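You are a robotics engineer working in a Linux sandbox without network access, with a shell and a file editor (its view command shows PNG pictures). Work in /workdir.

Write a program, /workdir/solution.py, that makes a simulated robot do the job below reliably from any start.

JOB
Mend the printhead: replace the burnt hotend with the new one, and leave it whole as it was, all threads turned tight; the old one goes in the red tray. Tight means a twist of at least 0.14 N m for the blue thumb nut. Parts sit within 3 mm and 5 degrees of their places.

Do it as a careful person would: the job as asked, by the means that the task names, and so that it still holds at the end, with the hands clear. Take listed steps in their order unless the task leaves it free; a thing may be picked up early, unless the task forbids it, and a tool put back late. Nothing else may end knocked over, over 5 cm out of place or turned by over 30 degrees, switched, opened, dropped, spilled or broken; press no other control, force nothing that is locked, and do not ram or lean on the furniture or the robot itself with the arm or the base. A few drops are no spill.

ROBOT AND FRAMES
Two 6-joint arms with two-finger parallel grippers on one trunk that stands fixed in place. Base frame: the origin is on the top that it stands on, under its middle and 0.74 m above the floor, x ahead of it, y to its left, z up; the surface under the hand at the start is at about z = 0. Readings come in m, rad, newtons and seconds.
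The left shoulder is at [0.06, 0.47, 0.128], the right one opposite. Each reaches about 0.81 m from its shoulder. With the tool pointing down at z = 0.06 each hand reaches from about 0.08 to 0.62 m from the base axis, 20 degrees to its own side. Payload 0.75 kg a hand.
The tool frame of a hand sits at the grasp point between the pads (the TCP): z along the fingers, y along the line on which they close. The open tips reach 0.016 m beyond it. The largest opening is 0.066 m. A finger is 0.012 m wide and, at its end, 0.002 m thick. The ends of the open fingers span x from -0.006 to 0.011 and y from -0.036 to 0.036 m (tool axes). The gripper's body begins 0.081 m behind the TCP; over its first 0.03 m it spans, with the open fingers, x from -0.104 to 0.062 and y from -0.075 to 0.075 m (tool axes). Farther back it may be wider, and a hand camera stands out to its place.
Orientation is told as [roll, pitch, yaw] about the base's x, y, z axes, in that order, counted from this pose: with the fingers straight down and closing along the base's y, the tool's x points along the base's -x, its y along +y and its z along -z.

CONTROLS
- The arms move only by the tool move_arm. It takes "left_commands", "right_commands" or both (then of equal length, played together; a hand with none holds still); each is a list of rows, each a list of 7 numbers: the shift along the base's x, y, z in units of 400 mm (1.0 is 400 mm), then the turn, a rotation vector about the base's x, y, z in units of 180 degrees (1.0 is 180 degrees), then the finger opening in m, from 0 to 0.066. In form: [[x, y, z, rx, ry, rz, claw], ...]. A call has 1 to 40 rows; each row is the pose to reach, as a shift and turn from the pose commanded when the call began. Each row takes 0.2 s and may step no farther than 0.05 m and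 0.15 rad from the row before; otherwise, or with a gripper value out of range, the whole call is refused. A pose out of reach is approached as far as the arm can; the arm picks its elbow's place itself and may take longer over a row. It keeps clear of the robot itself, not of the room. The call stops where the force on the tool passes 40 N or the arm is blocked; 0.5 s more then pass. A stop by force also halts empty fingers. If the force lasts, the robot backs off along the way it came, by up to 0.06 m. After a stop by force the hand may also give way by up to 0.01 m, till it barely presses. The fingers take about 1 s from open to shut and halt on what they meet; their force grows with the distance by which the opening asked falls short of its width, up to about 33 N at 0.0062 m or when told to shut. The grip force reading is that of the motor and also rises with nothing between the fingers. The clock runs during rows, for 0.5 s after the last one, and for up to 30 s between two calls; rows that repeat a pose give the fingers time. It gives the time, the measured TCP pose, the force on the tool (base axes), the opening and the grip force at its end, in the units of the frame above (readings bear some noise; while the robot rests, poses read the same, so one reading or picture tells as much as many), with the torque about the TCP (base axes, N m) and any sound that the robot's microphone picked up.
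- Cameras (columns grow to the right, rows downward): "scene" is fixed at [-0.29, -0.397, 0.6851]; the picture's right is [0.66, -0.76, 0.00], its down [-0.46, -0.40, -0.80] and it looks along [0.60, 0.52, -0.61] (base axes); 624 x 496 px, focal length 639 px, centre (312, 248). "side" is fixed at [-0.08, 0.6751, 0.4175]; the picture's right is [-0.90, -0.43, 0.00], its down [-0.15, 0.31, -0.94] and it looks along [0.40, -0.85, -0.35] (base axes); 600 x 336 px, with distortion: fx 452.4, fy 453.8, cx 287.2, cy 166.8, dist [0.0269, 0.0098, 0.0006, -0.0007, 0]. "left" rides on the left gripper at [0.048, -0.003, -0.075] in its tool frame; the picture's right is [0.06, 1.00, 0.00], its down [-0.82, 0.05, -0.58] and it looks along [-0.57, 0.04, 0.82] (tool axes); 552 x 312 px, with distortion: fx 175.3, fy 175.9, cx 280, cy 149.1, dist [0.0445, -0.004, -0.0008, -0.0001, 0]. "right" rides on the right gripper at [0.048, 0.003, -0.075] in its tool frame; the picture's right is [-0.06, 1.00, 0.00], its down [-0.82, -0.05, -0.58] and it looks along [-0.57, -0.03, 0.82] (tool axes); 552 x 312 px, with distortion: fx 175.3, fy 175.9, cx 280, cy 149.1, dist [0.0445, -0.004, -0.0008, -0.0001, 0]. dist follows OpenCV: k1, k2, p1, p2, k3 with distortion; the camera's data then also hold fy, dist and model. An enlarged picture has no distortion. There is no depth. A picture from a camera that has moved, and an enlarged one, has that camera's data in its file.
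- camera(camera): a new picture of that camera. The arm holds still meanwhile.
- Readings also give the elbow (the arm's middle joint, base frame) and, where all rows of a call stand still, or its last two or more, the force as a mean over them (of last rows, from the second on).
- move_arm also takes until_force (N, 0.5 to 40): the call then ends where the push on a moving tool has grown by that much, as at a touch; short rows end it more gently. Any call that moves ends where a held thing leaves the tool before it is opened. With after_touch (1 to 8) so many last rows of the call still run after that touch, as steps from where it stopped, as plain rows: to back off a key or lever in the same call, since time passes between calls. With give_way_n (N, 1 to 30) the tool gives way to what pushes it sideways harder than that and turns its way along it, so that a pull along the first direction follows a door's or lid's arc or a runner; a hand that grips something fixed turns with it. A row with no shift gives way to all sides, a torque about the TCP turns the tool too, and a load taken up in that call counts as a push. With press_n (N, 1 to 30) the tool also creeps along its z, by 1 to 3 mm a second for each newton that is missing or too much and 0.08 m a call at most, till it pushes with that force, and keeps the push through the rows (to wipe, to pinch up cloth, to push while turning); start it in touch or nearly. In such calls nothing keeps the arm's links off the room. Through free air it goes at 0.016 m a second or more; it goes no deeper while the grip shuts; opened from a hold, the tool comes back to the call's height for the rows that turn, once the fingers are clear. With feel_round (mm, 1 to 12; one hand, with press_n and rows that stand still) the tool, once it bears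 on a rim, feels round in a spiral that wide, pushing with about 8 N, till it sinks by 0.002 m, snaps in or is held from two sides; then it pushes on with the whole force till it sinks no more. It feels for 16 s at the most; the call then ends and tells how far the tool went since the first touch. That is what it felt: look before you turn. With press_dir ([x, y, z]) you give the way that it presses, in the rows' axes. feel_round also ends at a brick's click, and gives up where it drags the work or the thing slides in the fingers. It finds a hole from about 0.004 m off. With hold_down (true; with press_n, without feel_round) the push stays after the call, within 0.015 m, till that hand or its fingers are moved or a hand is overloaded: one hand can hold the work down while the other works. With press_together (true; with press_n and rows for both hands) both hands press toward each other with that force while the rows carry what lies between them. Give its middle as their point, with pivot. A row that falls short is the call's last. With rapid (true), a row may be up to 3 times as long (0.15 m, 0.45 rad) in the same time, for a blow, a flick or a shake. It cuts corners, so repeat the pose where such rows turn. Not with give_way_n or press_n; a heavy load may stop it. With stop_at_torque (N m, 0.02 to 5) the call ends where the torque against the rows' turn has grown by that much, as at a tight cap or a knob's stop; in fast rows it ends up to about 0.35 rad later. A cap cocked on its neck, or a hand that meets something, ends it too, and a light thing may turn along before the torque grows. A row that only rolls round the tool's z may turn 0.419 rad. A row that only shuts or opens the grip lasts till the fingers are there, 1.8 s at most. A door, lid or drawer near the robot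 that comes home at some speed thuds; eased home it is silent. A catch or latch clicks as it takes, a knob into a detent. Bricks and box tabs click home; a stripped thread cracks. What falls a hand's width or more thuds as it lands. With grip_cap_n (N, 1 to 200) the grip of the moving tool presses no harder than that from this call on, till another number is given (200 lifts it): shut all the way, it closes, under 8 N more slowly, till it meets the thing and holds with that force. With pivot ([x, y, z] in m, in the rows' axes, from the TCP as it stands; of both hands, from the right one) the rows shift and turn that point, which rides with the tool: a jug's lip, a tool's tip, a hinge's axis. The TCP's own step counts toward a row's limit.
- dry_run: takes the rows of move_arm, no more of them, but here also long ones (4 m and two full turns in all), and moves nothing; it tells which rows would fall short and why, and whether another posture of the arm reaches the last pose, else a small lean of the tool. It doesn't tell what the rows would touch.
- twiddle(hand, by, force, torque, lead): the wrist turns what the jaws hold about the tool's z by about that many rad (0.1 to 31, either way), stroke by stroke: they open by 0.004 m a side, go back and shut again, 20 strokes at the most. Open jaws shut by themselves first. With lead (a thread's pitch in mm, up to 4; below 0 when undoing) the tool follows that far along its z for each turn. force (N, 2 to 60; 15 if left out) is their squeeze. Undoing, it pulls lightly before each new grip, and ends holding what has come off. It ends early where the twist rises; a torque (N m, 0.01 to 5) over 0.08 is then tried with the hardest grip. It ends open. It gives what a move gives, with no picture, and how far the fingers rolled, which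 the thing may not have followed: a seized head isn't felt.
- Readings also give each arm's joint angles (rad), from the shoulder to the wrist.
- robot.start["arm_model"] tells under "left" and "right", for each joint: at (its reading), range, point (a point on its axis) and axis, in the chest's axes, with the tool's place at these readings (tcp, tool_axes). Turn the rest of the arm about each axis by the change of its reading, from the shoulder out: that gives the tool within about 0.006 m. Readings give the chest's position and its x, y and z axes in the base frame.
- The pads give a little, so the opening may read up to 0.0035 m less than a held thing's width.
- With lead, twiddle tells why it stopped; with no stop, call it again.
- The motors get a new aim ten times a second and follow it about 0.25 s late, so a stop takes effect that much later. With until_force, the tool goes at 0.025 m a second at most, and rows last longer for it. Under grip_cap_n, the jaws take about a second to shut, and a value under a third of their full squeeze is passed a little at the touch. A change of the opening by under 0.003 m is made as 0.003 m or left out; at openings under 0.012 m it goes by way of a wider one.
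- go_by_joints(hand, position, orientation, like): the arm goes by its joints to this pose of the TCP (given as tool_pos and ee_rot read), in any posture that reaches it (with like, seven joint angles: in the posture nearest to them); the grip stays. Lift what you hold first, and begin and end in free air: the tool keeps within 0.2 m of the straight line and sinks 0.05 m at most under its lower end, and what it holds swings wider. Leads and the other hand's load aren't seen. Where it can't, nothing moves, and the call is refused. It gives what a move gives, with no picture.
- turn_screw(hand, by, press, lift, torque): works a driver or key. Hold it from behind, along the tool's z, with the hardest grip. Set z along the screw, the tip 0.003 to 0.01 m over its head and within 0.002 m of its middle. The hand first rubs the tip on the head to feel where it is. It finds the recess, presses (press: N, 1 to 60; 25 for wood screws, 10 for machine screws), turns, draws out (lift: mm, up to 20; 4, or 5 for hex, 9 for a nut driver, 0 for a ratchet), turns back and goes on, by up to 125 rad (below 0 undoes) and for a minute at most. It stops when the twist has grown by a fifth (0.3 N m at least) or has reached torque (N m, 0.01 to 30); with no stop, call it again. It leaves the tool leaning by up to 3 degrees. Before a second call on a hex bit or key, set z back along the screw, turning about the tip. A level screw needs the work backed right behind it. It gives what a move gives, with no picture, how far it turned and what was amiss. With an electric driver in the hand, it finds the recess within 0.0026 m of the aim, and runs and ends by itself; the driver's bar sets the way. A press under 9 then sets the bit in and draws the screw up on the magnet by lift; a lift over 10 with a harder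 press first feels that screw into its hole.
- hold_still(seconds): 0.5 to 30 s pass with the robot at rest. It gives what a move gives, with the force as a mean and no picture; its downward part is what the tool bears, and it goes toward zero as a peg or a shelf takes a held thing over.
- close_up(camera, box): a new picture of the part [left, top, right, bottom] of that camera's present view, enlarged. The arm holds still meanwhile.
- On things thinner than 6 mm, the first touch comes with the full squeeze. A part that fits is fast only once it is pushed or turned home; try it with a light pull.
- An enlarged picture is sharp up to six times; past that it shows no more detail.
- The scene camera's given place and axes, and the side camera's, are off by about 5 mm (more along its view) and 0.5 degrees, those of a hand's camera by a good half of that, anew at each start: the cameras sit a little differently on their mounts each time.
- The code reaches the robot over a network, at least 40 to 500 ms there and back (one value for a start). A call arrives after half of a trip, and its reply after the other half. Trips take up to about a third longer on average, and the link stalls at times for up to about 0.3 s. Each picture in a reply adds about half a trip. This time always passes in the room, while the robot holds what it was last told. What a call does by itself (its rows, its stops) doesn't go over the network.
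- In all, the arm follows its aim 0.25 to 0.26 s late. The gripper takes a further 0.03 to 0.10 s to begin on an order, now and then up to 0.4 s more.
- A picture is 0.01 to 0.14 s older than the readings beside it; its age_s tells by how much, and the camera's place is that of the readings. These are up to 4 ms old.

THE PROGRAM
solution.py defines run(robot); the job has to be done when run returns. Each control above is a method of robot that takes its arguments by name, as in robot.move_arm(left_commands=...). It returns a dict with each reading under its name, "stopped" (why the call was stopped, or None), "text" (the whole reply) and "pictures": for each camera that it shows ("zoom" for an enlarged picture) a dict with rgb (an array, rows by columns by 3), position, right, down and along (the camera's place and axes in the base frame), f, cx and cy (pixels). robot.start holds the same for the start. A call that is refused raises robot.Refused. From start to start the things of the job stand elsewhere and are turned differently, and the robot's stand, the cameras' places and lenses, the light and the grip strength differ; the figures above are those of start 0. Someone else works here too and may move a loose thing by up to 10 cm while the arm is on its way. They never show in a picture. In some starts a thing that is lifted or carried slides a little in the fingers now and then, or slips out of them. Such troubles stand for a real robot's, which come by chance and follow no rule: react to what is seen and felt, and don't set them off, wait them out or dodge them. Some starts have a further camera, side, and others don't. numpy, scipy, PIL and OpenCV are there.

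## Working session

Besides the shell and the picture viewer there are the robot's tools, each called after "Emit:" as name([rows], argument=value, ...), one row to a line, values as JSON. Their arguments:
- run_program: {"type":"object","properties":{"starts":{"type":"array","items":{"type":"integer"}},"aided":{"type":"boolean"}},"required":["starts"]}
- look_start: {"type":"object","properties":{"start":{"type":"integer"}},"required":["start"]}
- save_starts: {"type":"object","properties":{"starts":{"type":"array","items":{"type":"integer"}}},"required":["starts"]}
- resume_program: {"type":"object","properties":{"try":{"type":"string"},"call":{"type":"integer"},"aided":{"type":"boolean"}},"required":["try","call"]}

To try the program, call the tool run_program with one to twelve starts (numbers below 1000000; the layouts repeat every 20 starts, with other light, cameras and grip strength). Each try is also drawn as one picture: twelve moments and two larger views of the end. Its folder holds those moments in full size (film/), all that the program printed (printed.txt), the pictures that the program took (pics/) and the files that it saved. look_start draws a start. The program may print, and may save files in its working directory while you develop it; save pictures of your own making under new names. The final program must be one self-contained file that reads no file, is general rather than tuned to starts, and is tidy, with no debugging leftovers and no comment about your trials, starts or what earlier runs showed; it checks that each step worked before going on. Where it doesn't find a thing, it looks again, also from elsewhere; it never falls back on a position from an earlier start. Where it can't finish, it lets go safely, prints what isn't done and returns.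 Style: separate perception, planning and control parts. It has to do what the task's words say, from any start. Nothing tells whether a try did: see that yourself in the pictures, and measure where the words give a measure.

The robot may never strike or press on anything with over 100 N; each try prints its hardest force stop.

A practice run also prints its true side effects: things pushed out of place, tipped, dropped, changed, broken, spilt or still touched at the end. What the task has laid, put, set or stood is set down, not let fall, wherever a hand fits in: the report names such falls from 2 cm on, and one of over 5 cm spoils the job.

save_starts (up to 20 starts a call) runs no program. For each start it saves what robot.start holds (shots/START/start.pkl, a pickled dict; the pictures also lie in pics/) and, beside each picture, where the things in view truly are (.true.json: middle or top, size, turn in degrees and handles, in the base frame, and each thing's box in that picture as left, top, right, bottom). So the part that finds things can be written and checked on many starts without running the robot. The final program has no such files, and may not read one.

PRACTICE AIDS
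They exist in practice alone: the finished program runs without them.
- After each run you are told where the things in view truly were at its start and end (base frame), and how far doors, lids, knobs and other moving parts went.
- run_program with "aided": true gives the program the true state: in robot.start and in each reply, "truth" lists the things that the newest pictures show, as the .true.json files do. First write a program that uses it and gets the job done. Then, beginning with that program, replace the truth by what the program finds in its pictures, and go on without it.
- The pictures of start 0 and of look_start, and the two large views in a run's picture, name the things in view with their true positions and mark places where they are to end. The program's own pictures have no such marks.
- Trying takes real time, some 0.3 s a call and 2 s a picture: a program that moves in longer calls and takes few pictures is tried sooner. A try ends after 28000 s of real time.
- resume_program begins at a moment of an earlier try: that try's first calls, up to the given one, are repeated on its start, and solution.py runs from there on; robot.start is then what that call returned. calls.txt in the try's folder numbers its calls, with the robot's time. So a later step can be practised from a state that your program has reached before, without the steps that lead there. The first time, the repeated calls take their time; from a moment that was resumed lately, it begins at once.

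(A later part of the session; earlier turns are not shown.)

```bash
cd /workdir; cat src/60_plan.py src/70_hand.py
```

```text
# ======================================================================================
# Planning: which hand takes a part how, where it goes, and the way there
# ======================================================================================

Stance = namedtuple("Stance", "cost frame")
Transfer = namedtuple("Transfer", "cost hand tool opening width", defaults=[None] * 4)

CRUISING_HEIGHT = 0.135
GREATEST_LEAN = 70 * DEG
FLATTEST_VIEW = 86 * DEG
JOINT_MARGINS = np.array([0.05, 0.15, 0.15, 0.15, 0.15, 0.15])
YAWS = np.arange(0, 360, 30) * DEG

# Ways for open fingers to come round a part: a cost, the room that each leaves, and the angle
# by which they turn the part as they close. Only a round part on its side is taken askew.
# The makeshifts are for tight spots; only the narrowest lets a hotend be taken by its two ends.
Approach = namedtuple("Approach", "cost room skew")
JAW_ROOM = 7 * MM
STRAIGHT = [Approach(0, JAW_ROOM, 0), Approach(1, 4 * MM, 0)]
MAKESHIFTS = [*(Approach(skew / 6, JAW_ROOM + 0.3 * skew * MM, s * skew * DEG) for skew in (15, 30) for s in BOTH),
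              Approach(4, 2.5 * MM, 0)]


def opening_for(width, room=JAW_ROOM):
    return min(width + 2 * room, FULL_OPENING)


class Planner:
    """A place is a pair: what it costs, and a pose of the part."""

    def __init__(self, bench, hands, scene_eye):
        self.bench, self.hands, self.scene_eye = bench, hands, scene_eye
        self.failed = []

    @staticmethod
    def _awkwardness(hand, tool, grace=0):
        """The cost of a lean and of a flat view from the hand's camera."""
        lean, view = np.arccos(np.clip([-tool[2, 2], -tool[2, :3] @ hand.mount[:3, 2]], -1, 1))
        if max(lean - GREATEST_LEAN, view - FLATTEST_VIEW) > grace * 10 * DEG:
            return np.inf
        return (lean / (45 * DEG)) ** 2 + 0.5 * (view / (45 * DEG)) ** 2

    @staticmethod
    def strain(hand, tool, grace=0):
        """The cost of a posture near the arm's limits, from the tool's pose up to the way out."""
        chain, cost = hand.chain, 0.0
        for rise in (0, max(CRUISING_HEIGHT + 0.04 - tool[2, 3], 0.05)):
            joints = chain.posture(shifted(tool, Z * rise))
            if joints is None:
                return np.inf
            points = chain.lay_out(joints)[1]
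            stretch = np.linalg.norm(points[4] - points[1]) / chain.span
            margin = (chain.margins(joints - hand.offsets) / JOINT_MARGINS).min()
            if stretch > 0.975 + 0.008 * grace or margin < 1 - 0.4 * grace or joints[4] < 0.35 - 0.07 * grace:
                return np.inf
            cost += (max(stretch - 0.8, 0) / 0.15) ** 2 + max(0.8 - joints[4], 0) + 0.2 * max(3 - margin, 0)
            cost += 0.02 * abs(joints[5])
        return cost

    def room(self, hand, joints, openings, ignored):
        """How much more room the arm has than it needs."""
        fingers, gripper, forearm, _, pedestal = hand.shape(joints, openings)
        things = [body for body in self.bench.bodies if body not in ignored]
        clutter = Body("clutter", CLUTTER_ROOM, self.bench.board.pose)
        robot = [self.bench.trunk, pedestal, *hand.partner.shape(hand.partner.parking)]
        return min(gap([fingers], things) - 1.5 * MM, gap([gripper, forearm], [*things, clutter]) - 8 * MM,
                   gap([fingers, gripper, forearm], robot) - 22 * MM)

    def _hindrance(self, hand, part, frame, tool, openings, grace):
        """The cost of a tight spot, of an arm that hides the part, and of a pose that has failed before."""
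        joints = hand.chain.posture(tool)
        room = self.room(hand, joints, openings, [part])
        failures = sum(within(tool, other, slack(15, 20)) for other in self.failed)
        if room < -3 * MM * grace or failures > 3:
            return np.inf
        unseen = hidden(part.at(frame).skin[::8], self.scene_eye, hand.shape(joints, openings[:1])).mean()
        return 2 * max(1 - room / (7 * MM), 0) ** 2 + 0.8 * unseen + 2 * failures

    def stance(self, hand, part, hold, openings, places, ceiling=np.inf, grace=0):
        """The best of the places for a hand that holds the part so and moves between the openings.

        With a grace of 1, it may go a little nearer to all limits than a plan may.
        """
        options = []
        for bias, place in places:
            for frame in part.alike(place):
                tool = frame @ inverse(hold)
                options.append((bias + self._awkwardness(hand, tool, grace), frame, tool))
        best = Stance(ceiling, None)
        for cost, frame, tool in sorted(options, key=lambda option: option[0]):
            if cost >= best.cost:
                break
            cost += self.strain(hand, tool, grace)
            if cost < best.cost:
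                cost += self._hindrance(hand, part, frame, tool, openings, grace)
                best = min(best, Stance(cost, frame), key=lambda stance: stance.cost)
        return best if best.frame is not None else Stance(np.inf, None)

    def place_for_load(self, hand, places):
        """The best pose among the places for what a hand holds, or None."""
        openings = hand.width, opening_for(hand.width)
        frames = (self.stance(hand, hand.held, hand.grasp, openings, places, grace=grace).frame for grace in (0, 1))
        return next((frame for frame in frames if frame is not None), None)

    def transfer(self, part, origin, places, in_line=False, approaches=STRAIGHT, puts=None, grace=0):
        """The best way to take a part at origin so that it can be put at one of the places.

        in_line asks for the part's axis along the tool's. puts keeps the costs of putting,
        for further calls with the same places.
        """
        puts, options = {} if puts is None else puts, []
        ends = [[(bias, frame) for bias, place in end for frame in part.alike(place)[:2]]
                for end in ([(0, origin)], places)]
        for hand, hold in itertools.product(self.hands, [hold for hold in part.holds if not (in_line and hold.pitch)]):
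            unhold = inverse(hold.pose)
            take, put = (min((bias + self._awkwardness(hand, frame @ unhold, grace) for bias, frame in end),
                             default=np.inf) for end in ends)
            options += [(take + put + hold.grip.cost + approach.cost, hand, hold, approach) for approach in approaches
                        if (part.lies_round(origin) or not approach.skew)
                        and hold.grip.width + 1.5 * approach.room < FULL_OPENING]
        best = Transfer(np.inf)
        for floor, hand, hold, approach in sorted(options, key=lambda option: option[0]):
            if floor >= best.cost:
                break
            grip, way = hold.grip, (hand, hold)
            shut, opening = grip.width - 2 * MM, opening_for(grip.width, approach.room)
            start = [(grip.cost + approach.cost, turned_about(origin, (origin @ grip.frame)[:3, 3], Z * approach.skew))]
            take = self.stance(hand, part, hold.pose, (shut, opening), start, best.cost - puts.get(way, 0), grace)
            if take.frame is not None:
                if way not in puts:
                    puts[way] = self.stance(hand, part, hold.pose, (shut, opening_for(grip.width)), places).cost
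                if take.cost + puts[way] < best.cost:
                    best = Transfer(take.cost + puts[way], hand, take.frame @ inverse(hold.pose), opening, grip.width)
        return best

    def free_places(self, part, rest, most=8, apart=0.06):
        """Places for a part to lie in that way, on the board or before it and clear of all else.

        The best are near, in sight, and away from the robot's foot, the board's far edge and the new hotend.
        """
        bench, board = self.bench, self.bench.board
        yaws = YAWS[:1] if part.stands_round(rest) else YAWS
        rotations = [board.pose[:3, :3] @ turn(Z * yaw) @ rest for yaw in yaws]
        others = [body for body in bench.bodies if body not in (part, board, bench.table)]
        blocking = [*others, Body("fittings", [*BOARD[1:], *BOARD_EDGES], board.pose)]
        grid = np.array([(x, y, 0) for x in range(BOARD_X[0] - 90, BOARD_X[1], 12) for y in range(*BOARD_Y, 12)])
        points = carry(board.pose, grid * MM - Z * BOARD_THICKNESS * (grid[:, :1] < BOARD_X[0]))
        costs = np.linalg.norm((points - 0.3 * part.position - 0.7 * bench.stand.position)[:, :2], axis=1) / 0.15
        costs += np.maximum(0.17 - points[:, 0], 0) / 0.03 + np.maximum(grid[:, 0] - 70, 0) / 30
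        costs += 2 * hidden(points, self.scene_eye, others)
        if bench.new in bench.loose and part is not bench.new:
            costs += 2 * np.maximum(1 - np.linalg.norm(points - bench.new.position, axis=1) / 0.15, 0)
        spots = [spot for cost, point in zip(costs, points)
                 if all(body.distance([point + Z * 4 * MM]) > 0.02 for body in blocking)
                 for spot in ((cost, point, 0.022), (cost + 1, point, 0.012))]
        chosen, grounds = [], []
        for cost, ground, room in sorted(spots, key=lambda spot: spot[0]):
            if len(grounds) < most and all(np.linalg.norm(ground - other) > apart for other in grounds):
                frames = [part.resting(rotation, ground) for rotation in rotations]
                free = [(cost, frame) for frame in frames if gap([part.at(frame)], blocking) > room]
                chosen, grounds = chosen + free, grounds + [ground] * bool(free)
        return chosen

    def tray_places(self, part):
        floor = self.bench.tray.position + Z * TRAY_FLOOR
        return [(0, part.resting(turn(Z * yaw) @ LYING, floor)) for yaw in YAWS]

    def stopovers(self, part, goals, in_line):
        """Choice after choice of places where a part can be laid to be taken anew, the best first.

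        For each of its rests come the places from which it goes on to a goal or to a handier rest,
        then any others. Last come places for it as it is turned now, and as it hangs from fingers that point down.
        """
        for rest in part.kind.rests:
            places, puts = self.free_places(part, rest, most=80, apart=0.03), {}
            for first in range(0, len(places), 80):
                yield [(cost + 2 * self.transfer(part, frame, goals, in_line, STRAIGHT[:1], puts).cost, frame)
                       for cost, frame in places[first:first + 80]]
            yield places
            goals, in_line = self.free_places(part, rest), False
        hanging = [FINGERS_DOWN @ hand.grasp[:3, :3] for hand in self.hands if hand.held is part]
        for rotation in (part.pose[:3, :3], *hanging):
            yield self.free_places(part, rotation, most=16)

    def lookouts(self, hand, near):
        """Poses from which the hand's camera sees its half of the bench, first what is near a point."""
        spots = lattice(0.24, 0.03) + X * 0.19 + hand.outward * 0.2 + Z * 0.02
        sights = []
        for shift, yaw in itertools.product(lattice(0.12, 0.12), YAWS):
            tool = pose(X * 0.24 + hand.outward * 0.19 + Z * 0.23 + shift, turn(Z * yaw) @ FINGERS_DOWN)
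            if self.strain(hand, tool) < np.inf and self.room(hand, hand.chain.posture(tool), (hand.width,), []) > 0:
                camera = tool @ hand.mount
                right, down, along = carry(inverse(camera), spots).T
                above_fingers = (np.abs(right) < 0.9 * along) & (np.abs(down + 0.5 * along) < 0.25 * along)
                sights.append((tool, above_fingers & ~hidden(spots, camera[:3, 3], self.bench.bodies)))
        worth = np.exp(-np.linalg.norm(spots - near, axis=1) / 0.15)
        for _ in range(5 if sights else 0):
            tool, seen = max(sights, key=lambda sight: worth @ sight[1])
            worth *= np.where(seen, 0.05, 1)
            yield tool

    def route(self, hand, target):
        """The joints' way to a pose: straight up, across above all things, and straight down."""
        start = hand.joints + hand.offsets
        for height, vias in itertools.product(CRUISING_HEIGHT + np.array([0, 0.04]), ([], [hand.home])):
            up, over = (shifted(tool, Z * max(height - hand.bottom(tool), 0)) for tool in (hand.tool, target))
            rise, above = hand.chain.line(start, up), hand.chain.posture(over)
            if rise is None or above is None:
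                continue
            across = [joints for a, b in zip([rise[-1], *vias], [*vias, above]) for joints in hand.chain.sweep(a, b)]
            descent = hand.chain.line(above, target)
            if descent is not None and self._is_free(hand, [rise[-1], *across[1::2]]):
                return [*rise, *across, *descent]
        raise Trouble("there is no free way for the arm")

    def _is_free(self, hand, path):
        """Whether a way keeps high and clear of all things; it may lead out of a tight spot."""
        rooms = [self.room(hand, joints, (hand.width,), []) for joints in path]
        return (all(hand.bottom(hand.chain.forward(joints)) > CRUISING_HEIGHT - 0.012 for joints in path)
                and all(room > min(before, 0) for before, room in zip(rooms, rooms[1:])))


# ======================================================================================
# Control, part 1: one arm
# ======================================================================================

class Hand:
    """One arm with its gripper. Poses given to it and by it are the true ones.

    A joint sags below its aim, and sticks until the aim leads it by a dead band; the sag is
    learnt from each free move. Its reading is off by an offset that depends on the posture, and
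    that each look measures anew.
    """

    DEAD_BAND = np.array([4.5, 9.5, 5, 1, 1, 3]) * 1e-3
    SCATTER = np.array([1.5, 3, 3.5, 2.5, 3, 3]) * 1e-3
    FIRM_TOUCH = 22

    def __init__(self, robot, side):
        self.robot, self.side, self.partner = robot, side, None
        self.chain = Chain(robot.start, side)
        self.offsets, self.seen_at, self.sightings = np.zeros(6), None, []
        self.sag = np.array([0, 15, 9, 0, 0, 0]) * 1e-3
        self.held = self.grasp = None
        self.opening, self.idle_torques = FULL_OPENING, []
        self.read(robot.start)
        self.aim, self.aim_known = self.joints.copy(), False
        self.mount, self.calibrated = inverse(self.tool) @ Picture(robot.start["pictures"][side]).read_pose, False
        self.roll_sign = -np.sign(self.chain.axes[5] @ self.chain.tool[:3, 2])
        self.outward = Y * np.sign(self.chain.points[0, 1])
        self.parking, self.home = (self.chain.posture(pose(X * ahead + self.outward * aside + Z * 0.25, FINGERS_DOWN))
                                   for ahead, aside in ((0.36, 0.55), (0.22, 0.15)))

    def read(self, reply):
        side = self.side
        angles = np.array(reply[f"{side}_joint angles"])[Chain.MOVING]
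        tool, jacobian = self.chain.jacobian(angles)
        self.joints = angles + np.linalg.pinv(jacobian[:3]) @ (reply[f"{side}_tool_pos"] - tool[:3, 3])
        self.width = reply[f"{side}_width"]
        self.push = np.linalg.norm(reply[f"{side}_wrist_force"])
        self.torque = -tool[:3, 2] @ reply[f"{side}_torque"]
        if self.held:
            self.held.pose = self.tool @ self.grasp

    @property
    def tool(self):
        return self.chain.forward(self.joints + self.offsets)

    @property
    def load(self):
        return [self.held] if self.held else []

    @property
    def holds_in_line(self):
        return angle_between(self.grasp[:3, 2], -Z) < 8 * DEG

    def shape(self, joints=None, openings=()):
        """Fingers, gripper, forearm, upper arm and pedestal, as they are now unless told otherwise."""
        tool, points, _ = self.chain.lay_out(self.joints + self.offsets if joints is None else joints)
        fingers = finger_shape(*np.round(openings or [self.width], 4))
        return [Body("fingers", fingers, tool), Body("gripper", GRIPPER, tool),
                *(Body("arm", ARM_LINK, pose(points[2], swing(Z, points[end] - points[2]))) for end in (4, 1)),
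                Body("pedestal", PEDESTAL, pose(points[0] * [1, 1, 0]))]

    def bottom(self, tool):
        """The height of the lowest point of the hand and its load at that pose."""
        motion = tool @ inverse(self.tool)
        return min(body.at(motion @ body.pose).bottom for body in (*self.shape()[:2], *self.load))

    def doubt(self):
        """How far off the believed pose may be, in mm and degrees."""
        if self.seen_at is None:
            return 12, 3
        moved = np.linalg.norm((self.joints - self.seen_at)[:5])
        return min(1 + 8 * moved, 12), min(0.4 + 2 * moved, 3)

    def joints_for(self, tool):
        joints = self.chain.solve(tool, self.joints + self.offsets)
        if joints is None:
            raise Trouble("a pose is out of reach")
        return joints

    def correct(self, tool, clear, load_seen):
        """Takes in where a look found the tool, and what it holds; a clear look is remembered."""
        self.offsets = self.joints_for(tool) - self.joints
        self.seen_at = self.joints.copy()
        if clear:
            self.sightings.append((self.seen_at, self.offsets))
        if self.held:
            if load_seen:
                self.grasp = self.held.squared(inverse(tool) @ self.held.pose, 7 * DEG)
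            self.held.pose = tool @ self.grasp

    def recall(self, target):
        """Takes up the offsets that were seen in the posture most like that for a target."""
        joints = self.chain.posture(target)
        if self.sightings and joints is not None:
            _, self.offsets = min(self.sightings, key=lambda sighting: np.linalg.norm((sighting[0] - joints)[:5]))
        if self.held:
            self.held.pose = self.tool @ self.grasp

    def take(self, part):
        """Notes that the fingers have closed on a part, and so have brought it to their middle."""
        grasp = part.squared(inverse(self.tool) @ part.pose)
        self.held, self.grasp = part, shifted(grasp, -Y * grasp[1, 3])
        part.pose = self.tool @ self.grasp

    def order(self, control, **arguments):
        try:
            reply = getattr(self.robot, control)(**arguments)
        except self.robot.Refused as refusal:
            raise Trouble(f"the robot refused a move: {refusal}") from refusal
        self.read(reply)
        self.partner.read(reply)
        return reply

    def play(self, aims, **options):
        """Runs through the aims; raises Trouble if the arm ends early."""
        for first in range(0, len(aims), 40):
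            start = self.chain.forward(self.aim)
            steps = [step_between(start, self.chain.forward(aim)) for aim in aims[first:first + 40]]
            rows = [[*map(float, step[:3] / 0.4), *map(float, step[3:] / np.pi), float(self.opening)] for step in steps]
            reply = self.order("move_arm", **{f"{self.side}_commands": rows}, **options)
            self.aim = np.array(aims[first:first + 40][-1])
            if reply["stopped"] or any("out of reach" in key for key in reply):
                for hand in (self, self.partner) if reply["stopped"] else (self,):
                    hand.aim, hand.aim_known = hand.joints.copy(), False
                raise Trouble(f"the arm stopped: {reply['stopped'] or 'out of reach'}")

    def jump(self, target):
        """Goes through free air by the joints, which also makes the aim known exactly."""
        aim = self.joints_for(target) - self.offsets - self.sag
        command = self.chain.forward(aim)
        angles = Rotation.from_matrix(command[:3, :3] @ FINGERS_DOWN).as_euler("xyz")
        self.order("go_by_joints", hand=self.side, position=command[:3, 3].tolist(), orientation=angles.tolist(),
                   like=np.insert(aim, 2, 0).tolist())
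        self.aim, self.aim_known = aim, True

    def follow(self, path, free=True):
        """Leads the joints along a path. A free move is one in which the hand touches nothing."""
        path = np.array([self.joints + self.offsets, *path]) - self.offsets
        ways = np.clip(np.diff(path, axis=0) / 0.0005, -1, 1)
        self.play(path - self.sag + self.DEAD_BAND * np.r_[ways[:1], ways])
        if free and self.aim_known:
            crept = np.abs(self.joints - path[0]) > 0.003
            way = np.where(np.abs(ways[-1]) == 1, ways[-1], np.sign(self.joints - path[0]) * crept)
            self.sag += 0.7 * np.abs(way) * (self.joints - self.aim + self.DEAD_BAND * way - self.sag)

    def move(self, *targets, stride=0.02, free=True):
        """Goes through the targets in straight lines."""
        path = [self.joints + self.offsets]
        for target in targets:
            line = self.chain.line(path[-1], target, stride)
            if line is None:
                raise Trouble("a pose is out of reach")
            path += line
        self.follow(path[1:], free)

    def steer(self, target, tolerance, tries=8):
        """Closes in on a near target unless it meets something, moving only those joints that are likely to help."""
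        for _ in range(tries):
            tool, jacobian = self.chain.jacobian(self.joints + self.offsets)
            error, effect = step_between(tool, target) / tolerance, jacobian / tolerance[:, None]
            if np.linalg.norm((target - tool)[:3, 3]) > 12 * MM:
                raise Trouble("something is in the hand's way")
            if np.abs(error).max() < 1 or self.push > self.FIRM_TOUCH:
                return
            options = []
            for chosen in map(np.array, itertools.product((0, 1), repeat=6)):
                used = effect * chosen
                change = np.linalg.solve(used.T @ used + np.eye(6) / 0.02 ** 2, used.T @ error)
                cost = np.sum((effect @ change - error) ** 2) + np.sum((used * self.SCATTER) ** 2) / 2
                options.append((cost if chosen.any() else np.inf, change))
            self.follow([self.joints + self.offsets + min(options, key=lambda option: option[0])[1]])

    @property
    def roll(self):
        """The last joint's aim, counted anticlockwise as seen from behind the tool."""
        return self.aim[5] * self.roll_sign

    def roll_to(self, angle, stride=0.4):
        """Turns the tool about what its pads hold, with the three light joints of the wrist."""
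        tool, jacobian = self.chain.jacobian(self.aim)
        sway = np.linalg.pinv(tool[:3, :2].T @ jacobian[:3, 3:5])
        pivot = self.grasp[:3, 3] if self.held else PADS
        aims = []
        for roll in np.linspace(self.roll, angle, int(abs(angle - self.roll) / stride) + 2)[1:]:
            back = pivot - turn(Z * (self.roll - roll)) @ pivot
            aims.append(np.r_[self.aim[:3], self.aim[3:5] + sway @ back[:2], roll * self.roll_sign])
        self.play(aims)
        if self.opening > 0 and len(aims) > 2:
            self.idle_torques.append(abs(self.torque))

    @property
    def twist(self):
        """The torque that resists a clockwise roll, less the joint's own friction."""
        return self.torque - np.mean(self.idle_torques)

    def open(self, opening):
        self.held = self.grasp = None
        self.opening = opening
        self.play([self.aim])

    def shut(self, force):
        self.opening = 0.0
        self.play([self.aim], grip_cap_n=force)
```

```bash
cd /workdir; cat src/30_things.py; cat dev/t80.py dev/un.py dev/replay.py dev/h.py
```

```text
# ======================================================================================
# The things of the job, in mm. The stand's frame is on the board under its middle, with y
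# along its length; the board uses the same frame. Loose parts have theirs in their middle,
# with z up as they are built in and y along the line on which the fingers take them.
# ======================================================================================

BOARD_THICKNESS = 12 * MM
BOARD_X, BOARD_Y = (-95, 125), (-300, 300)
STUD_SPAN = 38
TRAY_FLOOR = 4 * MM
TRAY_INSIDE = np.array([36, 51, 22]) * MM

BOARD = [block(BOARD_X, BOARD_Y, (-12, 0), "board", bevel=1.5),
         block((-34, -26), (160, 230), (0, 4), "grey", error=ROUGH),
         *(rod(15, (0, 25.7), "grey", (-30, y)) for y in (160, 230)),
         *(block((sx * x, sx * 51.5), (sy * y, sy * 71.5), (0, 4.5), "orange")
           for sx in BOTH for sy in BOTH for x, y in ((45.5, 49.5), (29.5, 65.5)))]
BOARD_EDGES = [*(block((x, x + 0.1), BOARD_Y, (-12, 20), "board") for x in BOARD_X),
               *(block(BOARD_X, (y, y + 0.1), (-12, 20), "board") for y in BOARD_Y)]

# Room to keep out of: where the leaflet leans behind the board, and where other things lie beside its ends.
LEAFLET_ROOM = [Solid([(x, y, z) for z in (-12, 270) for x in (139 + 0.35 * z, 400) for y in (low, low + 200)],
                      "robot", ROUGH) for low in range(-400, 400, 200)]
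CLUTTER_ROOM = [block((-100, 200), (s * 340, s * 540), (-12, 38), "robot", error=ROUGH) for s in BOTH]

STAND = [block((-45, 45), (-65, 65), (0, 14), "black", bevel=1.0),
         block((-27, 27), (-55, 55), (50, 60), "black", bevel=0.5),
         rod(18.5, (60, 60.2), "steel"),
         rod(12.3, (60.2, 60.3), "black", sides=20, error=ROUGH),
         *(block((-16, 16), (s * 36, s * 52), (14, 50), "steel") for s in BOTH),
         *(rod(6.5, (60, 80), "steel", (0, s * STUD_SPAN), 6, error=0.4) for s in BOTH),
         *(rod(2.5, (80, 97), "steel", (0, s * STUD_SPAN), 12) for s in BOTH),
         *(rod(2.7, (60, 61.7), "steel", (sx * 20, sy * 48), 16) for sx in BOTH for sy in BOTH)]


def hotend_shape(paint, block_paint, nozzle_paint):
    return [drum([(0.5, -30.5), (3.3, -27.5), (3.3, -24.5)], nozzle_paint, sides=12, error=ROUGH),
            rod(7.9, (-24.5, -13), block_paint),
            rod(2, (-13, -8), "steel", sides=12, error=ROUGH),
            rod(10.95, (-8, 17.5), paint),
            drum([(5.9, 17.5), (5.9, 28.4), (4.6, 29.5)], paint),
            rod(3.15, (29.5, 30.5), "black", sides=20)]


# Where the parts belong, in the stand's frame.
HOTEND_SEAT = pose((0, 0, 62.5 * MM))
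COVER_SEAT = pose((0, 0, 75.5 * MM), turn(Z * 90 * DEG))
NUT_SEATS = [pose((0, s * STUD_SPAN * MM, 96.5 * MM)) for s in BOTH]

# frame: where the fingers take a part, closing along its y. width: how wide the part is there.
# depth: how far along the fingers it sits. cost: how much worse this is than the best grip.
Grip = namedtuple("Grip", "frame width depth cost")
NUT_GRIP = Grip(pose(Z * 2 * MM), 20 * MM, 12 * MM, 0)
NUT_GRIPS = [NUT_GRIP, Grip(pose(Z * -1.5 * MM), 20 * MM, 13 * MM, 4)]
HOTEND_GRIPS = [Grip(pose(Z * 10 * MM), 22 * MM, 10 * MM, 0), Grip(pose(Z * -19.5 * MM), 16 * MM, 11 * MM, 1),
                Grip(pose(rotation=turn(X * 90 * DEG)), 61 * MM, 10 * MM, 2)]
COVER_GRIPS = [*(Grip(spun(pose(Z * 2 * MM), yaw), 54 * MM, 8 * MM, 0) for yaw in (0, np.pi)),
               *(Grip(spun(pose((0, s * 19 * MM, 4 * MM)), k * np.pi / 2), 32 * MM, 11 * MM, 8)
                 for s in BOTH for k in BOTH)]

# paint: what a thing is spotted by. rests: the ways it can lie, the handiest first. round: whether
# any turn about z leaves it as it is. entries: the heights over its seat at which it meets the
# printhead. squeeze: the force to hold it with.
Kind = namedtuple("Kind", "solids paint rests round entries grips squeeze", defaults=[None] * 3)
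UPRIGHT, LYING, UPSIDE_DOWN = (turn(Y * angle * DEG) for angle in (0, 90, 180))
ON_ITS_FLANK = turn(X * 90 * DEG)

TRAY = Kind(basin(45, 60, 8.3, 4, 23, 2, "tray"), "tray", [UPRIGHT], False)
NUT = Kind([drum([(9.95, -2.6), (10.25, -1.6), (10.25, 5.7), (9.7, 6.5)], "blue", error=0.3),
            rod(6.5, (-6.5, -2.5), "blue"),
            *(rod(3, (s * 6.5, s * 6.55), "bore", sides=20, error=1) for s in BOTH)],
           "blue", [UPRIGHT, LYING, UPSIDE_DOWN], True, [7 * MM], NUT_GRIPS, 20)
COVER = Kind([block((-STUD_SPAN, STUD_SPAN), (-9, 9), (4.5, 14.3), "orange"),
              block((-16, 16), (-21, 21), (4.5, 14.3), "orange"),
              *(rod(10, (4.5, 14.3), "orange", (s * STUD_SPAN, 0)) for s in BOTH),
              *(block((-16, 16), (s * 19, s * 21), (-14.5, 14.3), "orange") for s in BOTH),
              *(block((-14, 14), (s * 21, s * 27), (-14, 13.9), "black") for s in BOTH)],
             "orange", [UPRIGHT, ON_ITS_FLANK, UPSIDE_DOWN], False, [17 * MM], COVER_GRIPS, 25)
NEW_HOTEND, BURNT_HOTEND = (Kind(hotend_shape(*paints), paints[0], [LYING], True, [23 * MM, 5.3 * MM], HOTEND_GRIPS, 30)
                            for paints in (("red", "steel", "orange"), ("burnt", "soot", "soot")))


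class Hold:
    """A part's pose in the tool's frame when the fingers come at some pitch to the z of a grip."""

    def __init__(self, grip, pitch):
        self.grip, self.pitch = grip, pitch
        fingers = grip.frame @ pose(rotation=FINGERS_DOWN @ turn(Y * pitch))
        self.pose = pose((PAD_MIDDLE, 0, grip.depth)) @ inverse(fingers)


class Part(Body):
    """A thing that can be moved. Each looks the same after half a turn about its z."""

    def __init__(self, name, kind, stand_frame, seat=None):
        super().__init__(name, kind.solids, stand_frame if seat is None else stand_frame @ seat)
        self.kind, self.seat = kind, seat

    def holds(self):
        """The holds in which nothing but the pads touches it."""
        holds = [Hold(grip, pitch) for grip in self.kind.grips for pitch in np.arange(-180, 180, 5) * DEG]
        return [hold for hold in holds
                if gap([self.at(hold.pose)], [Body("fingers", finger_shape(hold.grip.width + 2 * MM), pose())]) > 0]

    def resting(self, rotation, ground):
        """Its pose when it lies, turned so, on a point of some surface."""
        return pose(ground - Z * self.at(pose(rotation=rotation)).bottom, rotation)

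    def stands_round(self, frame):
        """Whether, at that pose, a turn about the upright leaves it as it is."""
        return self.kind.round and abs(frame[2, 2]) > 0.95

    def lies_round(self, frame):
        return self.kind.round and not self.stands_round(frame)

    def end_for_end(self, frame):
        """The pose in which it would look most as it does at frame, though the other way round."""
        bulk = max(self.solids, key=lambda solid: solid.radius).middle * self.kind.round
        return turned_about(frame, carry(frame, bulk), self.alike(frame)[0][:3, 1] * np.pi)

    def alike(self, frame):
        """The poses that are as good as frame; a round part has its y level in them."""
        if self.lies_round(frame):
            level = spun(frame, np.arctan2(frame[2, 1], frame[2, 0]))
            return [level, spun(level, np.pi)]
        return [spun(frame, angle * DEG) for angle in range(0, 360, 15)] if self.kind.round else [frame]

    def squared(self, grasp, most=np.pi):
        """Its pose in the tool's frame, turned from grasp as two flat pads turn it, unless by more than most."""
        if self.kind.round and abs(grasp[1, 2]) < 0.8:
            grasp = spun(grasp, np.arctan2(-grasp[1, 0], grasp[1, 1]))
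        face = max((s * grasp[:3, k] for k in range(3) for s in BOTH), key=lambda normal: normal[1])
        return pose(PADS, swing(face, Y)) @ shifted(grasp, -PADS) if angle_between(face, Y) < most else grasp


# The robot's own shape and its table. Fingers and gripper are in the tool's frame.
FINGERTIP = 16 * MM
PAD_MIDDLE = 2.7 * MM
PADS = X * PAD_MIDDLE + Z * 10 * MM
FULL_OPENING = 0.066


@functools.lru_cache(maxsize=256)
def finger_shape(*openings):
    """The room that both fingers take at all the openings: the tapering ends exactly, the rest roughly."""
    tip, middle = ((-1.5, 8.55), (-0.1, 1.55), 16), ((-18.2, 17.35), (4.55, 22.6), -30)
    knuckle, root = ((-28, 27), (4.5, 26), -48), ((-28, 27), (4.5, 28), -82)
    return [Solid([(x, s * (opening / 2 / MM + y), z) for xs, ys, z in sections
                   for x in xs for y in ys for opening in openings], "robot", error)
            for s in BOTH for sections, error in (((tip, middle), 0.15), ((middle, knuckle, root), ROUGH))]


GRIPPER = [block((-36, 36), (-75, 75), (-108, -81), "robot", error=ROUGH),
           block((-32, 32), (-32, 32), (-225, -108), "robot", error=ROUGH),
           block((30, 63), (-10, 10), (-92, -64), "robot", error=ROUGH),
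           block((-118, -30), (-23, 23), (-146, -102), "robot", error=ROUGH)]
ARM_LINK = [rod(38, (0, 325), "robot", sides=12, error=ROUGH),
            drum([(45, -55), (70, -25), (70, 70), (38, 130)], "robot", sides=12, error=ROUGH)]
PEDESTAL = [rod(114, (0, 30), "robot", sides=12, error=ROUGH), rod(78, (30, 150), "robot", sides=12, error=ROUGH)]
TABLE = [block((-80, 650), (-650, 650), (-30, 0), "table", error=ROUGH)]
TRUNK = [rod(48, (0, 36), "robot", sides=16, error=ROUGH),
         rod(44, (36, 115), "robot", sides=16, error=ROUGH),
         *(Solid([(24 * np.cos(a) - 0.34 * (z - 115), 22 * np.sin(a), z)
                  for a in np.arange(12) * np.pi / 6 for z in (low, low + 150)], "robot", ROUGH)
           for low in range(115, 900, 150))]
from un import *
def prepare(run,side,k):
    R=Run(run); b=R.b; H=[x for x in R.w.hands if x.side==side][0]; b.remove(b.burnt); b.new.pose=b.seat(b.new); b.built_in.append(b.new)
    nut=b.nuts[k]; b.remove(nut); H.width=.0195; H.held,H.grasp=nut,Hold(NUT_GRIP,0).pose
    return R,H,nut
def one(R,H,nut,n,ps,out=True):
    b=R.b; R.at(H,ps[0]); R.r.q=list(ps); bad=''; H.recall(H.tool) if H.doubt()[0]>5 else None
    try: h._look(R.w.eyes,H,nut,IN_HAND)
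    except Trouble as x: bad=str(x)
    f=h.LAST[0]; print(n,f.support([b.board,b.stand],f.views[0]),[f.support([nut],v) for v in f.views],rel(b,nut.pose),'grasp',H.grasp[:3,3]/MM,H.grasp[:3,2]*57.3,bad,flush=True)
    if out: sheet(f,f'/workdir/view/q{n}.jpg')
if __name__=='__main__':
    R,H,nut=prepare('041_start324','left',1)
    print([ (x.position/MM).round() for x in R.b.nuts])
    for a,z in ((688,790),(811,866),(887,940)):
        H.grasp=Hold(NUT_GRIP,0).pose; print()
        for n,ps in R.looks('left',a,z): one(R,H,nut,n,ps)
"""replay of the pictures of an unaided run"""
import sys,glob,json; sys.path.insert(0,'/workdir/dev')
import h; from h import *
def data(p): return {**json.load(open(p[:-4]+'.json')),'rgb':np.asarray(Image.open(p).convert('RGB'))}
class Queue:
    Refused=Exception
    def __init__(s,start): s.start=start; s.q=[]
    def camera(s,**k): p=s.q.pop(0); return {'pictures':{p.split('_')[-1][:-4]:data(p)}}
    close_up=camera
class Run:
    def __init__(s,run):
        n=run.split('start')[1]; s.pics=sorted(glob.glob(f'/workdir/runs/{run}/pics/*.png'),key=s.num)[4:]
        s.r=Queue(pickle.load(open(f'/workdir/shots/{n}/start.pkl','rb'))); s.w=w=Worker(Tap(s.r)); s.raw={H.side:H.mount.copy() for H in w.hands}
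        for H in w.hands: H.joints=H.parking.copy()
        s.r.q=s.pics[:2]; s.b=w.bench=w.eyes.survey(); w.planner=Planner(w.bench,w.hands,w.eyes.scene_camera[:3,3])
        for H in w.hands:
            i=next((i for i,p in enumerate(s.pics) if p.endswith('zoom.png') and np.linalg.norm(np.array(json.load(open(p[:-4]+'.json'))['position'])-(s.b.stand.position+H.outward*.13+[.03,0,.24]))<.09),None)
            if i is not None:
                s.at(H,s.pics[i]); H.width=.045; s.r.q=s.pics[i:i+2]; w.eyes.calibrate(H); h._look(w.eyes,H); H.joints=H.parking.copy()
    @staticmethod
    def num(p): return int(os.path.basename(p).split('_')[0])
    def at(s,H,p):
        tool=Picture(data(p)).read_pose@inverse(s.raw[H.side]); H.joints=H.chain.posture(tool)
        if H.held: H.held.pose=H.tool@H.grasp
    def looks(s,side,a,b):
        return [(s.num(p),s.pics[i:i+3]) for i,p in enumerate(s.pics) if a<=s.num(p)<=b and p.endswith(side+'.png') and all(q.endswith('zoom.png') for q in s.pics[i+1:i+3])]
"""replay.py [-o] looks/NNNN.pkl ... : re-run logged looks with the present code"""
import h; from h import *
class Fake:
    def __init__(s,start,pics):
        s.start=start; s.Refused=Exception
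        s.q=[{k:{**v,'rgb':cv2.imdecode(v['rgb'],cv2.IMREAD_COLOR)} for k,v in p.items()} for p in pics]
    def camera(s,**k): return {'pictures':s.q.pop(0)}
    close_up=camera
def load(path):
    blob,pics,truth=pickle.load(open(path,'rb')); start=pickle.load(open(os.path.dirname(path)+'/../start.pkl','rb'))
    t=Tap(Fake(start,pics)); t.lasttruth=truth; t.note({'truth':truth})
    b,hands,cam,hand,part,leeway=h.loads(zlib.decompress(blob)); h.renew(b)
    for x in hands: x.__dict__.setdefault("sightings",[])
    e=Eyes(t,hands); e.bench,e.scene_camera=b,cam
    return e,hand,part,leeway
def replay(path,out=None):
    e,hand,part,leeway=load(path); b=e.bench; before=hand.tool; bad=''; t0=time.process_time()
    try: h._look(e,hand,part,leeway)
    except Trouble as x: bad=str(x)
    f=h.LAST[0]
    msg=f"{path.split('runs/')[-1].replace('/looks','')[:-4]} {f.support([b.board,b.stand],f.views[0])} corr {np.linalg.norm((hand.tool-before)[:3,3])/MM:.1f}"
    if part: msg+=f' | {part.name} {[f.support([part],v) for v in f.views]} {rel(b,part.pose)} {true_rel(part.name,(part.position-b.stand.position)/MM)}'
    if out: sheet(f,out)
    return ' '.join(msg.split()).replace('[ ','[')+f' {time.process_time()-t0:.1f}s '+bad,f
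if __name__=='__main__':
    a=sys.argv[1:]; o='-o' in a
    for p in a:
        if p!='-o': print(replay(p,f'/workdir/view/r{os.path.basename(p)[:4]}.jpg' if o else None)[0],flush=True)
import sys,pickle,time,os,zlib; sys.path.insert(0,'/workdir/dev'); sys.path.insert(0,'/workdir')
import job; from job import *
from PIL import Image
np.set_printoptions(precision=1,suppress=True,linewidth=170)
CUR=None
def current(): return CUR
class Tap:
    def __init__(s,robot,start=None,n=0):
        global CUR; CUR=s
        s.r=robot; s.start=start or robot.start; s.Refused=robot.Refused; s.log=[]; s.pics=[]; s.keep=2; s.n=n; s.truth={}; s.clock=0; s.note(robot.start)
    def __reduce__(s): return (current,())
    def note(s,r):
        if r.get('truth'):
            s.lasttruth=r['truth']
            for t in r['truth']: s.truth[t['name']]=t
        s.clock=r.get('clock',s.clock)
    def __getattr__(s,n):
        f=getattr(s.r,n)
        def g(**k):
            s.n+=1; r=f(**k); s.note(r)
            s.pics=s.pics[-s.keep:]+[{k:{**v,'rgb':cv2.imencode('.png',v['rgb'])[1]} for k,v in r['pictures'].items()}] if r.get('pictures') else s.pics
            if r.get('sound'): log('SOUND',r['sound'])
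            s.log.append((s.n,n,k,{a:b for a,b in r.items() if a!='pictures'})); return r
        return g
    def save(s): pickle.dump(s.log,open('log.pkl','wb')); pickle.dump(s.start,open('start.pkl','wb'))
    def checkpoint(s,name,state):
        pickle.dump((s.start,s.n,pickle.dumps(state)),open(f'cp_{name}.pkl','wb'))
def restore(robot,path):
    start,n,blob=pickle.load(open(path,'rb')); t=Tap(robot,start,n); return t,loads(blob)
class _Any:
    def __new__(c,*a): return object.__new__(c)
class _U(pickle.Unpickler):
    def find_class(s,m,n): return _Any if n in ('Kind','Grip','Hold') else super().find_class(m,n)
def loads(blob):
    import io; return _U(io.BytesIO(blob)).load()
def renew(b):
    b.table.solids,b.table.pose=TABLE,pose(); b.board.solids,b.stand.solids=BOARD,STAND
    for p,k,s in zip(b.parts,(TRAY,COVER,NEW_HOTEND,BURNT_HOTEND,NUT,NUT),(None,COVER_SEAT,HOTEND_SEAT,HOTEND_SEAT,*NUT_SEATS)):
        p.kind,p.solids,p.seat=k,k.solids,s; p.__dict__.pop('holds',None)
def log(*a):
    with open('log.txt','a') as f: print(f'{CUR.n:4d} {CUR.clock:5.0f}',*a,file=f)
def drawn(fit,p,gamma=0.7):
    im=np.clip((p.rgb/255.)**gamma*255,0,255).astype(np.uint8)
    for o in fit.outlines:
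        if o.picture is p:
            gaps,_=o.misfit(); uv,_=p.project(o.view.pose,o.points())
            for q,g in zip(uv,o.on_edge()): cv2.circle(im,(int(round(q[0])),int(round(q[1]))),1,(0,255,0) if g else (255,0,255),-1)
    return im
def sheet(fit,path):
    ims=[drawn(fit,p) for v in fit.views for p in v.pictures]
    ims=[cv2.resize(i,(i.shape[1]*312//i.shape[0],312),interpolation=cv2.INTER_AREA) for i in ims]
    Image.fromarray(np.hstack(ims)).save(path,quality=88)
def err(a,b):
    s=step_between(a,b); return f'{s[:3]/MM} {s[3:]/DEG}'
def rel(bench,T):
    R=inverse(bench.stand.pose)@T; return f'{R[:3,3]/MM} z{R[:3,2]*57.3}'
def true_rel(name,near=None):
    P=np.array(CUR.start_stand) if 'start_stand' in CUR.__dict__ else None
    ts=[t for t in getattr(CUR,'__dict__').get('lasttruth',[]) if name.split()[-1] in t['name'] and name.split()[0] in t['name']]
    st=CUR.truth.get('printhead')
    if not ts or not st: return ''
    c=[(np.array(t['centre'])-[*st['centre'][:2],0.012])/MM for t in ts]
    k=int(np.argmin([np.linalg.norm(x-near) for x in c]))
    return f"T{c[k].round().astype(int)} y{ts[k]['yaw']:.0f} t{ts[k]['tilt']:.0f}"
_look=Eyes.look; _run=Fit.run; LAST=[None]
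def frun(self,r):
    if len(self.bodies)>2: LAST[0]=self
    return _run(self,r)
Fit.run=frun
def look(self,hand,part=None,leeway=IN_HAND):
    before=hand.tool; t0=time.process_time(); LAST[0]=None; CUR.pics=[]
    blob=pickle.dumps((self.bench,self.hands,self.scene_camera,hand,part,leeway)) if 'runs' in os.getcwd() else None
    try: _look(self,hand,part,leeway)
    finally:
        if blob: os.makedirs('looks',exist_ok=True); pickle.dump((zlib.compress(blob),CUR.pics,CUR.lasttruth if 'lasttruth' in CUR.__dict__ else None),open(f'looks/{CUR.n:04d}.pkl','wb'))
        f=LAST[0]; b=self.bench; p=part
        if f:
            sheet(f,f'm{CUR.n:04d}.jpg')
            msg=f'look {hand.side[0]} bench {f.support([b.board,b.stand],f.views[0])} corr {np.linalg.norm((hand.tool-before)[:3,3])/MM:.1f}'
            if p: msg+=f' | {p.name} {[f.support([p],v) for v in f.views]} at {rel(b,p.pose)} {true_rel(p.name,(p.position-b.stand.position)/MM)} tool {carry(inverse(hand.tool),p.position)/MM}'
            log(msg,f'w{hand.width/MM:.1f} cpu {time.process_time()-t0:.1f}')
Eyes.look=look
def traced(cls,name,show=lambda *a,**k:''):
    f=getattr(cls,name)
    def g(self,*a,**k):
        t0=time.process_time(); r=f(self,*a,**k); log(f'<{name}>',show(r,*a),f'cpu {time.process_time()-t0:.1f}'); return r
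    setattr(cls,name,g)
def tool_text(T): return f'lean {angle_between(T[:3,2],-Z)/DEG:.0f} wrist az {np.degrees(np.arctan2(-T[1,2],-T[0,2])):.0f} cam {"up" if T[2,0]>0 else "down"}'
def recorded(name):
    f=getattr(Eyes,name)
    def g(self,*a):
        blob=pickle.dumps((self.bench,self.hands,self.scene_camera,self.refuted,name,a)); CUR.pics=[]; CUR.keep=99
        try: return f(self,*a)
        finally:
            CUR.keep=2; os.makedirs('finds',exist_ok=True); pickle.dump((zlib.compress(blob),CUR.pics,CUR.__dict__.get('lasttruth')),open(f'finds/{CUR.n:04d}_{name}.pkl','wb'))
    setattr(Eyes,name,g)
if 'runs' in os.getcwd():
    for _n in ('find','still_there','find_seated'): recorded(_n)
    traced(Eyes,'find',lambda r,p,v:f'{p.name} {v.name} {r} {p.position/MM} {p.axis*57.3}')
    traced(Eyes,'find_seated',lambda r,p:f'{p.name} {r}')
    _st=Eyes.still_there
    def st(self,p):
        r=_st(self,p)
        if not r: log('<gone>',p.name)
        return r
    Eyes.still_there=st
    _pick=Worker.reach_for
    def rf(self,hand,part,tool,opening): log('<reach>',hand.side,part.name,tool_text(tool),f'open {opening/MM:.0f}'); return _pick(self,hand,part,tool,opening)
    Worker.reach_for=rf
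    _wind=Worker.wind
    def wd(hand,step):
        n=CUR.n; r=_wind(hand,step); s=hand.side
        log('<wind>',step,f'fr {np.mean(hand.idle_torques):.2f}',' '.join(f"{x[3][s+'_torque'][2]*100:.0f}" for x in CUR.log if x[0]>n),f'-> {r:.2f}'); return r
    Worker.wind=staticmethod(wd)
    for _n in ('put_aside','scrap','build_in','screw_on'):
        def mk(_n,f=getattr(Worker,_n)):
            def g(self,part):
                CUR.checkpoint(f'{CUR.n}',self); log('==',_n,part.name); return f(self,part)
            return g
        setattr(Worker,_n,mk(_n))
    _ti=Trouble.__init__
    def ti(self,*a): log('TROUBLE',*a); _ti(self,*a)
    Trouble.__init__=ti
def whole(robot,cp=None,most=None):
    """the job, from its start or from a checkpoint"""
    if most: job.MOST_STEPS=most
    if robot.start['clock']>0:
        import glob
        mine=lambda r:(round(r['clock'],1),tuple(np.round(r['left_tool_pos'],3)),tuple(np.round(r['right_tool_pos'],3)))
        for f in sorted(glob.glob('/workdir/runs/*/log.pkl'))[::-1]:
            d=os.path.dirname(f); ns={int(c.split('cp_')[-1][:-4]) for c in glob.glob(d+'/cp_[0-9]*.pkl')}
            hits=[x[0] for x in (pickle.load(open(f,'rb')) if ns else []) if x[0] in ns and 'clock' in x[3] and abs(x[3]['clock']-robot.start['clock'])<0.6 and np.allclose(x[3]['left_tool_pos'],robot.start['left_tool_pos'],atol=.002) and np.allclose(x[3]['right_tool_pos'],robot.start['right_tool_pos'],atol=.002)]
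            if hits: cp=f'{d}/cp_{hits[0]}.pkl'; break
        assert cp,'no checkpoint'
    if cp is None: traced(Worker,'recover'); return job.run(Tap(robot))
    t,w=restore(robot,cp); traced(Worker,'recover'); job.Worker=lambda r:w; w.planner.failed=getattr(w.planner,'failed',[]); w.eyes.refuted=[]; renew(w.bench)
    job.run(t)
def guarded(main):
    def run(robot):
        import traceback
        try: main(robot)
        except Exception: log(traceback.format_exc()); print(traceback.format_exc()[-300:])
        finally: CUR.save()
    return run
def inject(drops,seed=0):
    """drops: {(part name, n-th carry): tilt in degrees}; lets the part go somewhere on its way"""
    rng=np.random.default_rng(seed); _travel=Worker.travel; count={}
    def travel(self,hand,target):
        p=hand.held
        if p: count[p.name]=count.get(p.name,0)+1
        if not p or (p.name,count[p.name]) not in drops: return _travel(self,hand,target)
        self.park(hand.partner); hand.recall(target); path=self.planner.route(hand,target); hand.follow(path[:max(2,int(len(path)*rng.uniform(.1,.9)))])
        tilt=drops[p.name,count[p.name]]
        if tilt:
            hand.move(shifted(hand.tool,Z*max(.16-hand.bottom(hand.tool),0)))
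            for s in BOTH:
                try: hand.move(turned_about(hand.tool,p.position,p.pose[:3,0]*s*tilt*DEG)); break
                except Trouble: pass
        log('DROP',p.name,rel(self.bench,p.pose))
        for hand.opening in (.066,0.): hand.play([hand.aim])
        raise Trouble('injected drop')
    Worker.travel=travel
def interrupt(name,n):
    """raises Trouble after the n-th call of a Worker method"""
    f=Worker.__dict__[name]; static=isinstance(f,staticmethod); f=f.__func__ if static else f; count=[0]
    def g(*a,**k):
        r=f(*a,**k); count[0]+=1
        if count[0]==n: raise Trouble(f'injected after {name}')
        return r
    setattr(Worker,name,staticmethod(g) if static else g)
```

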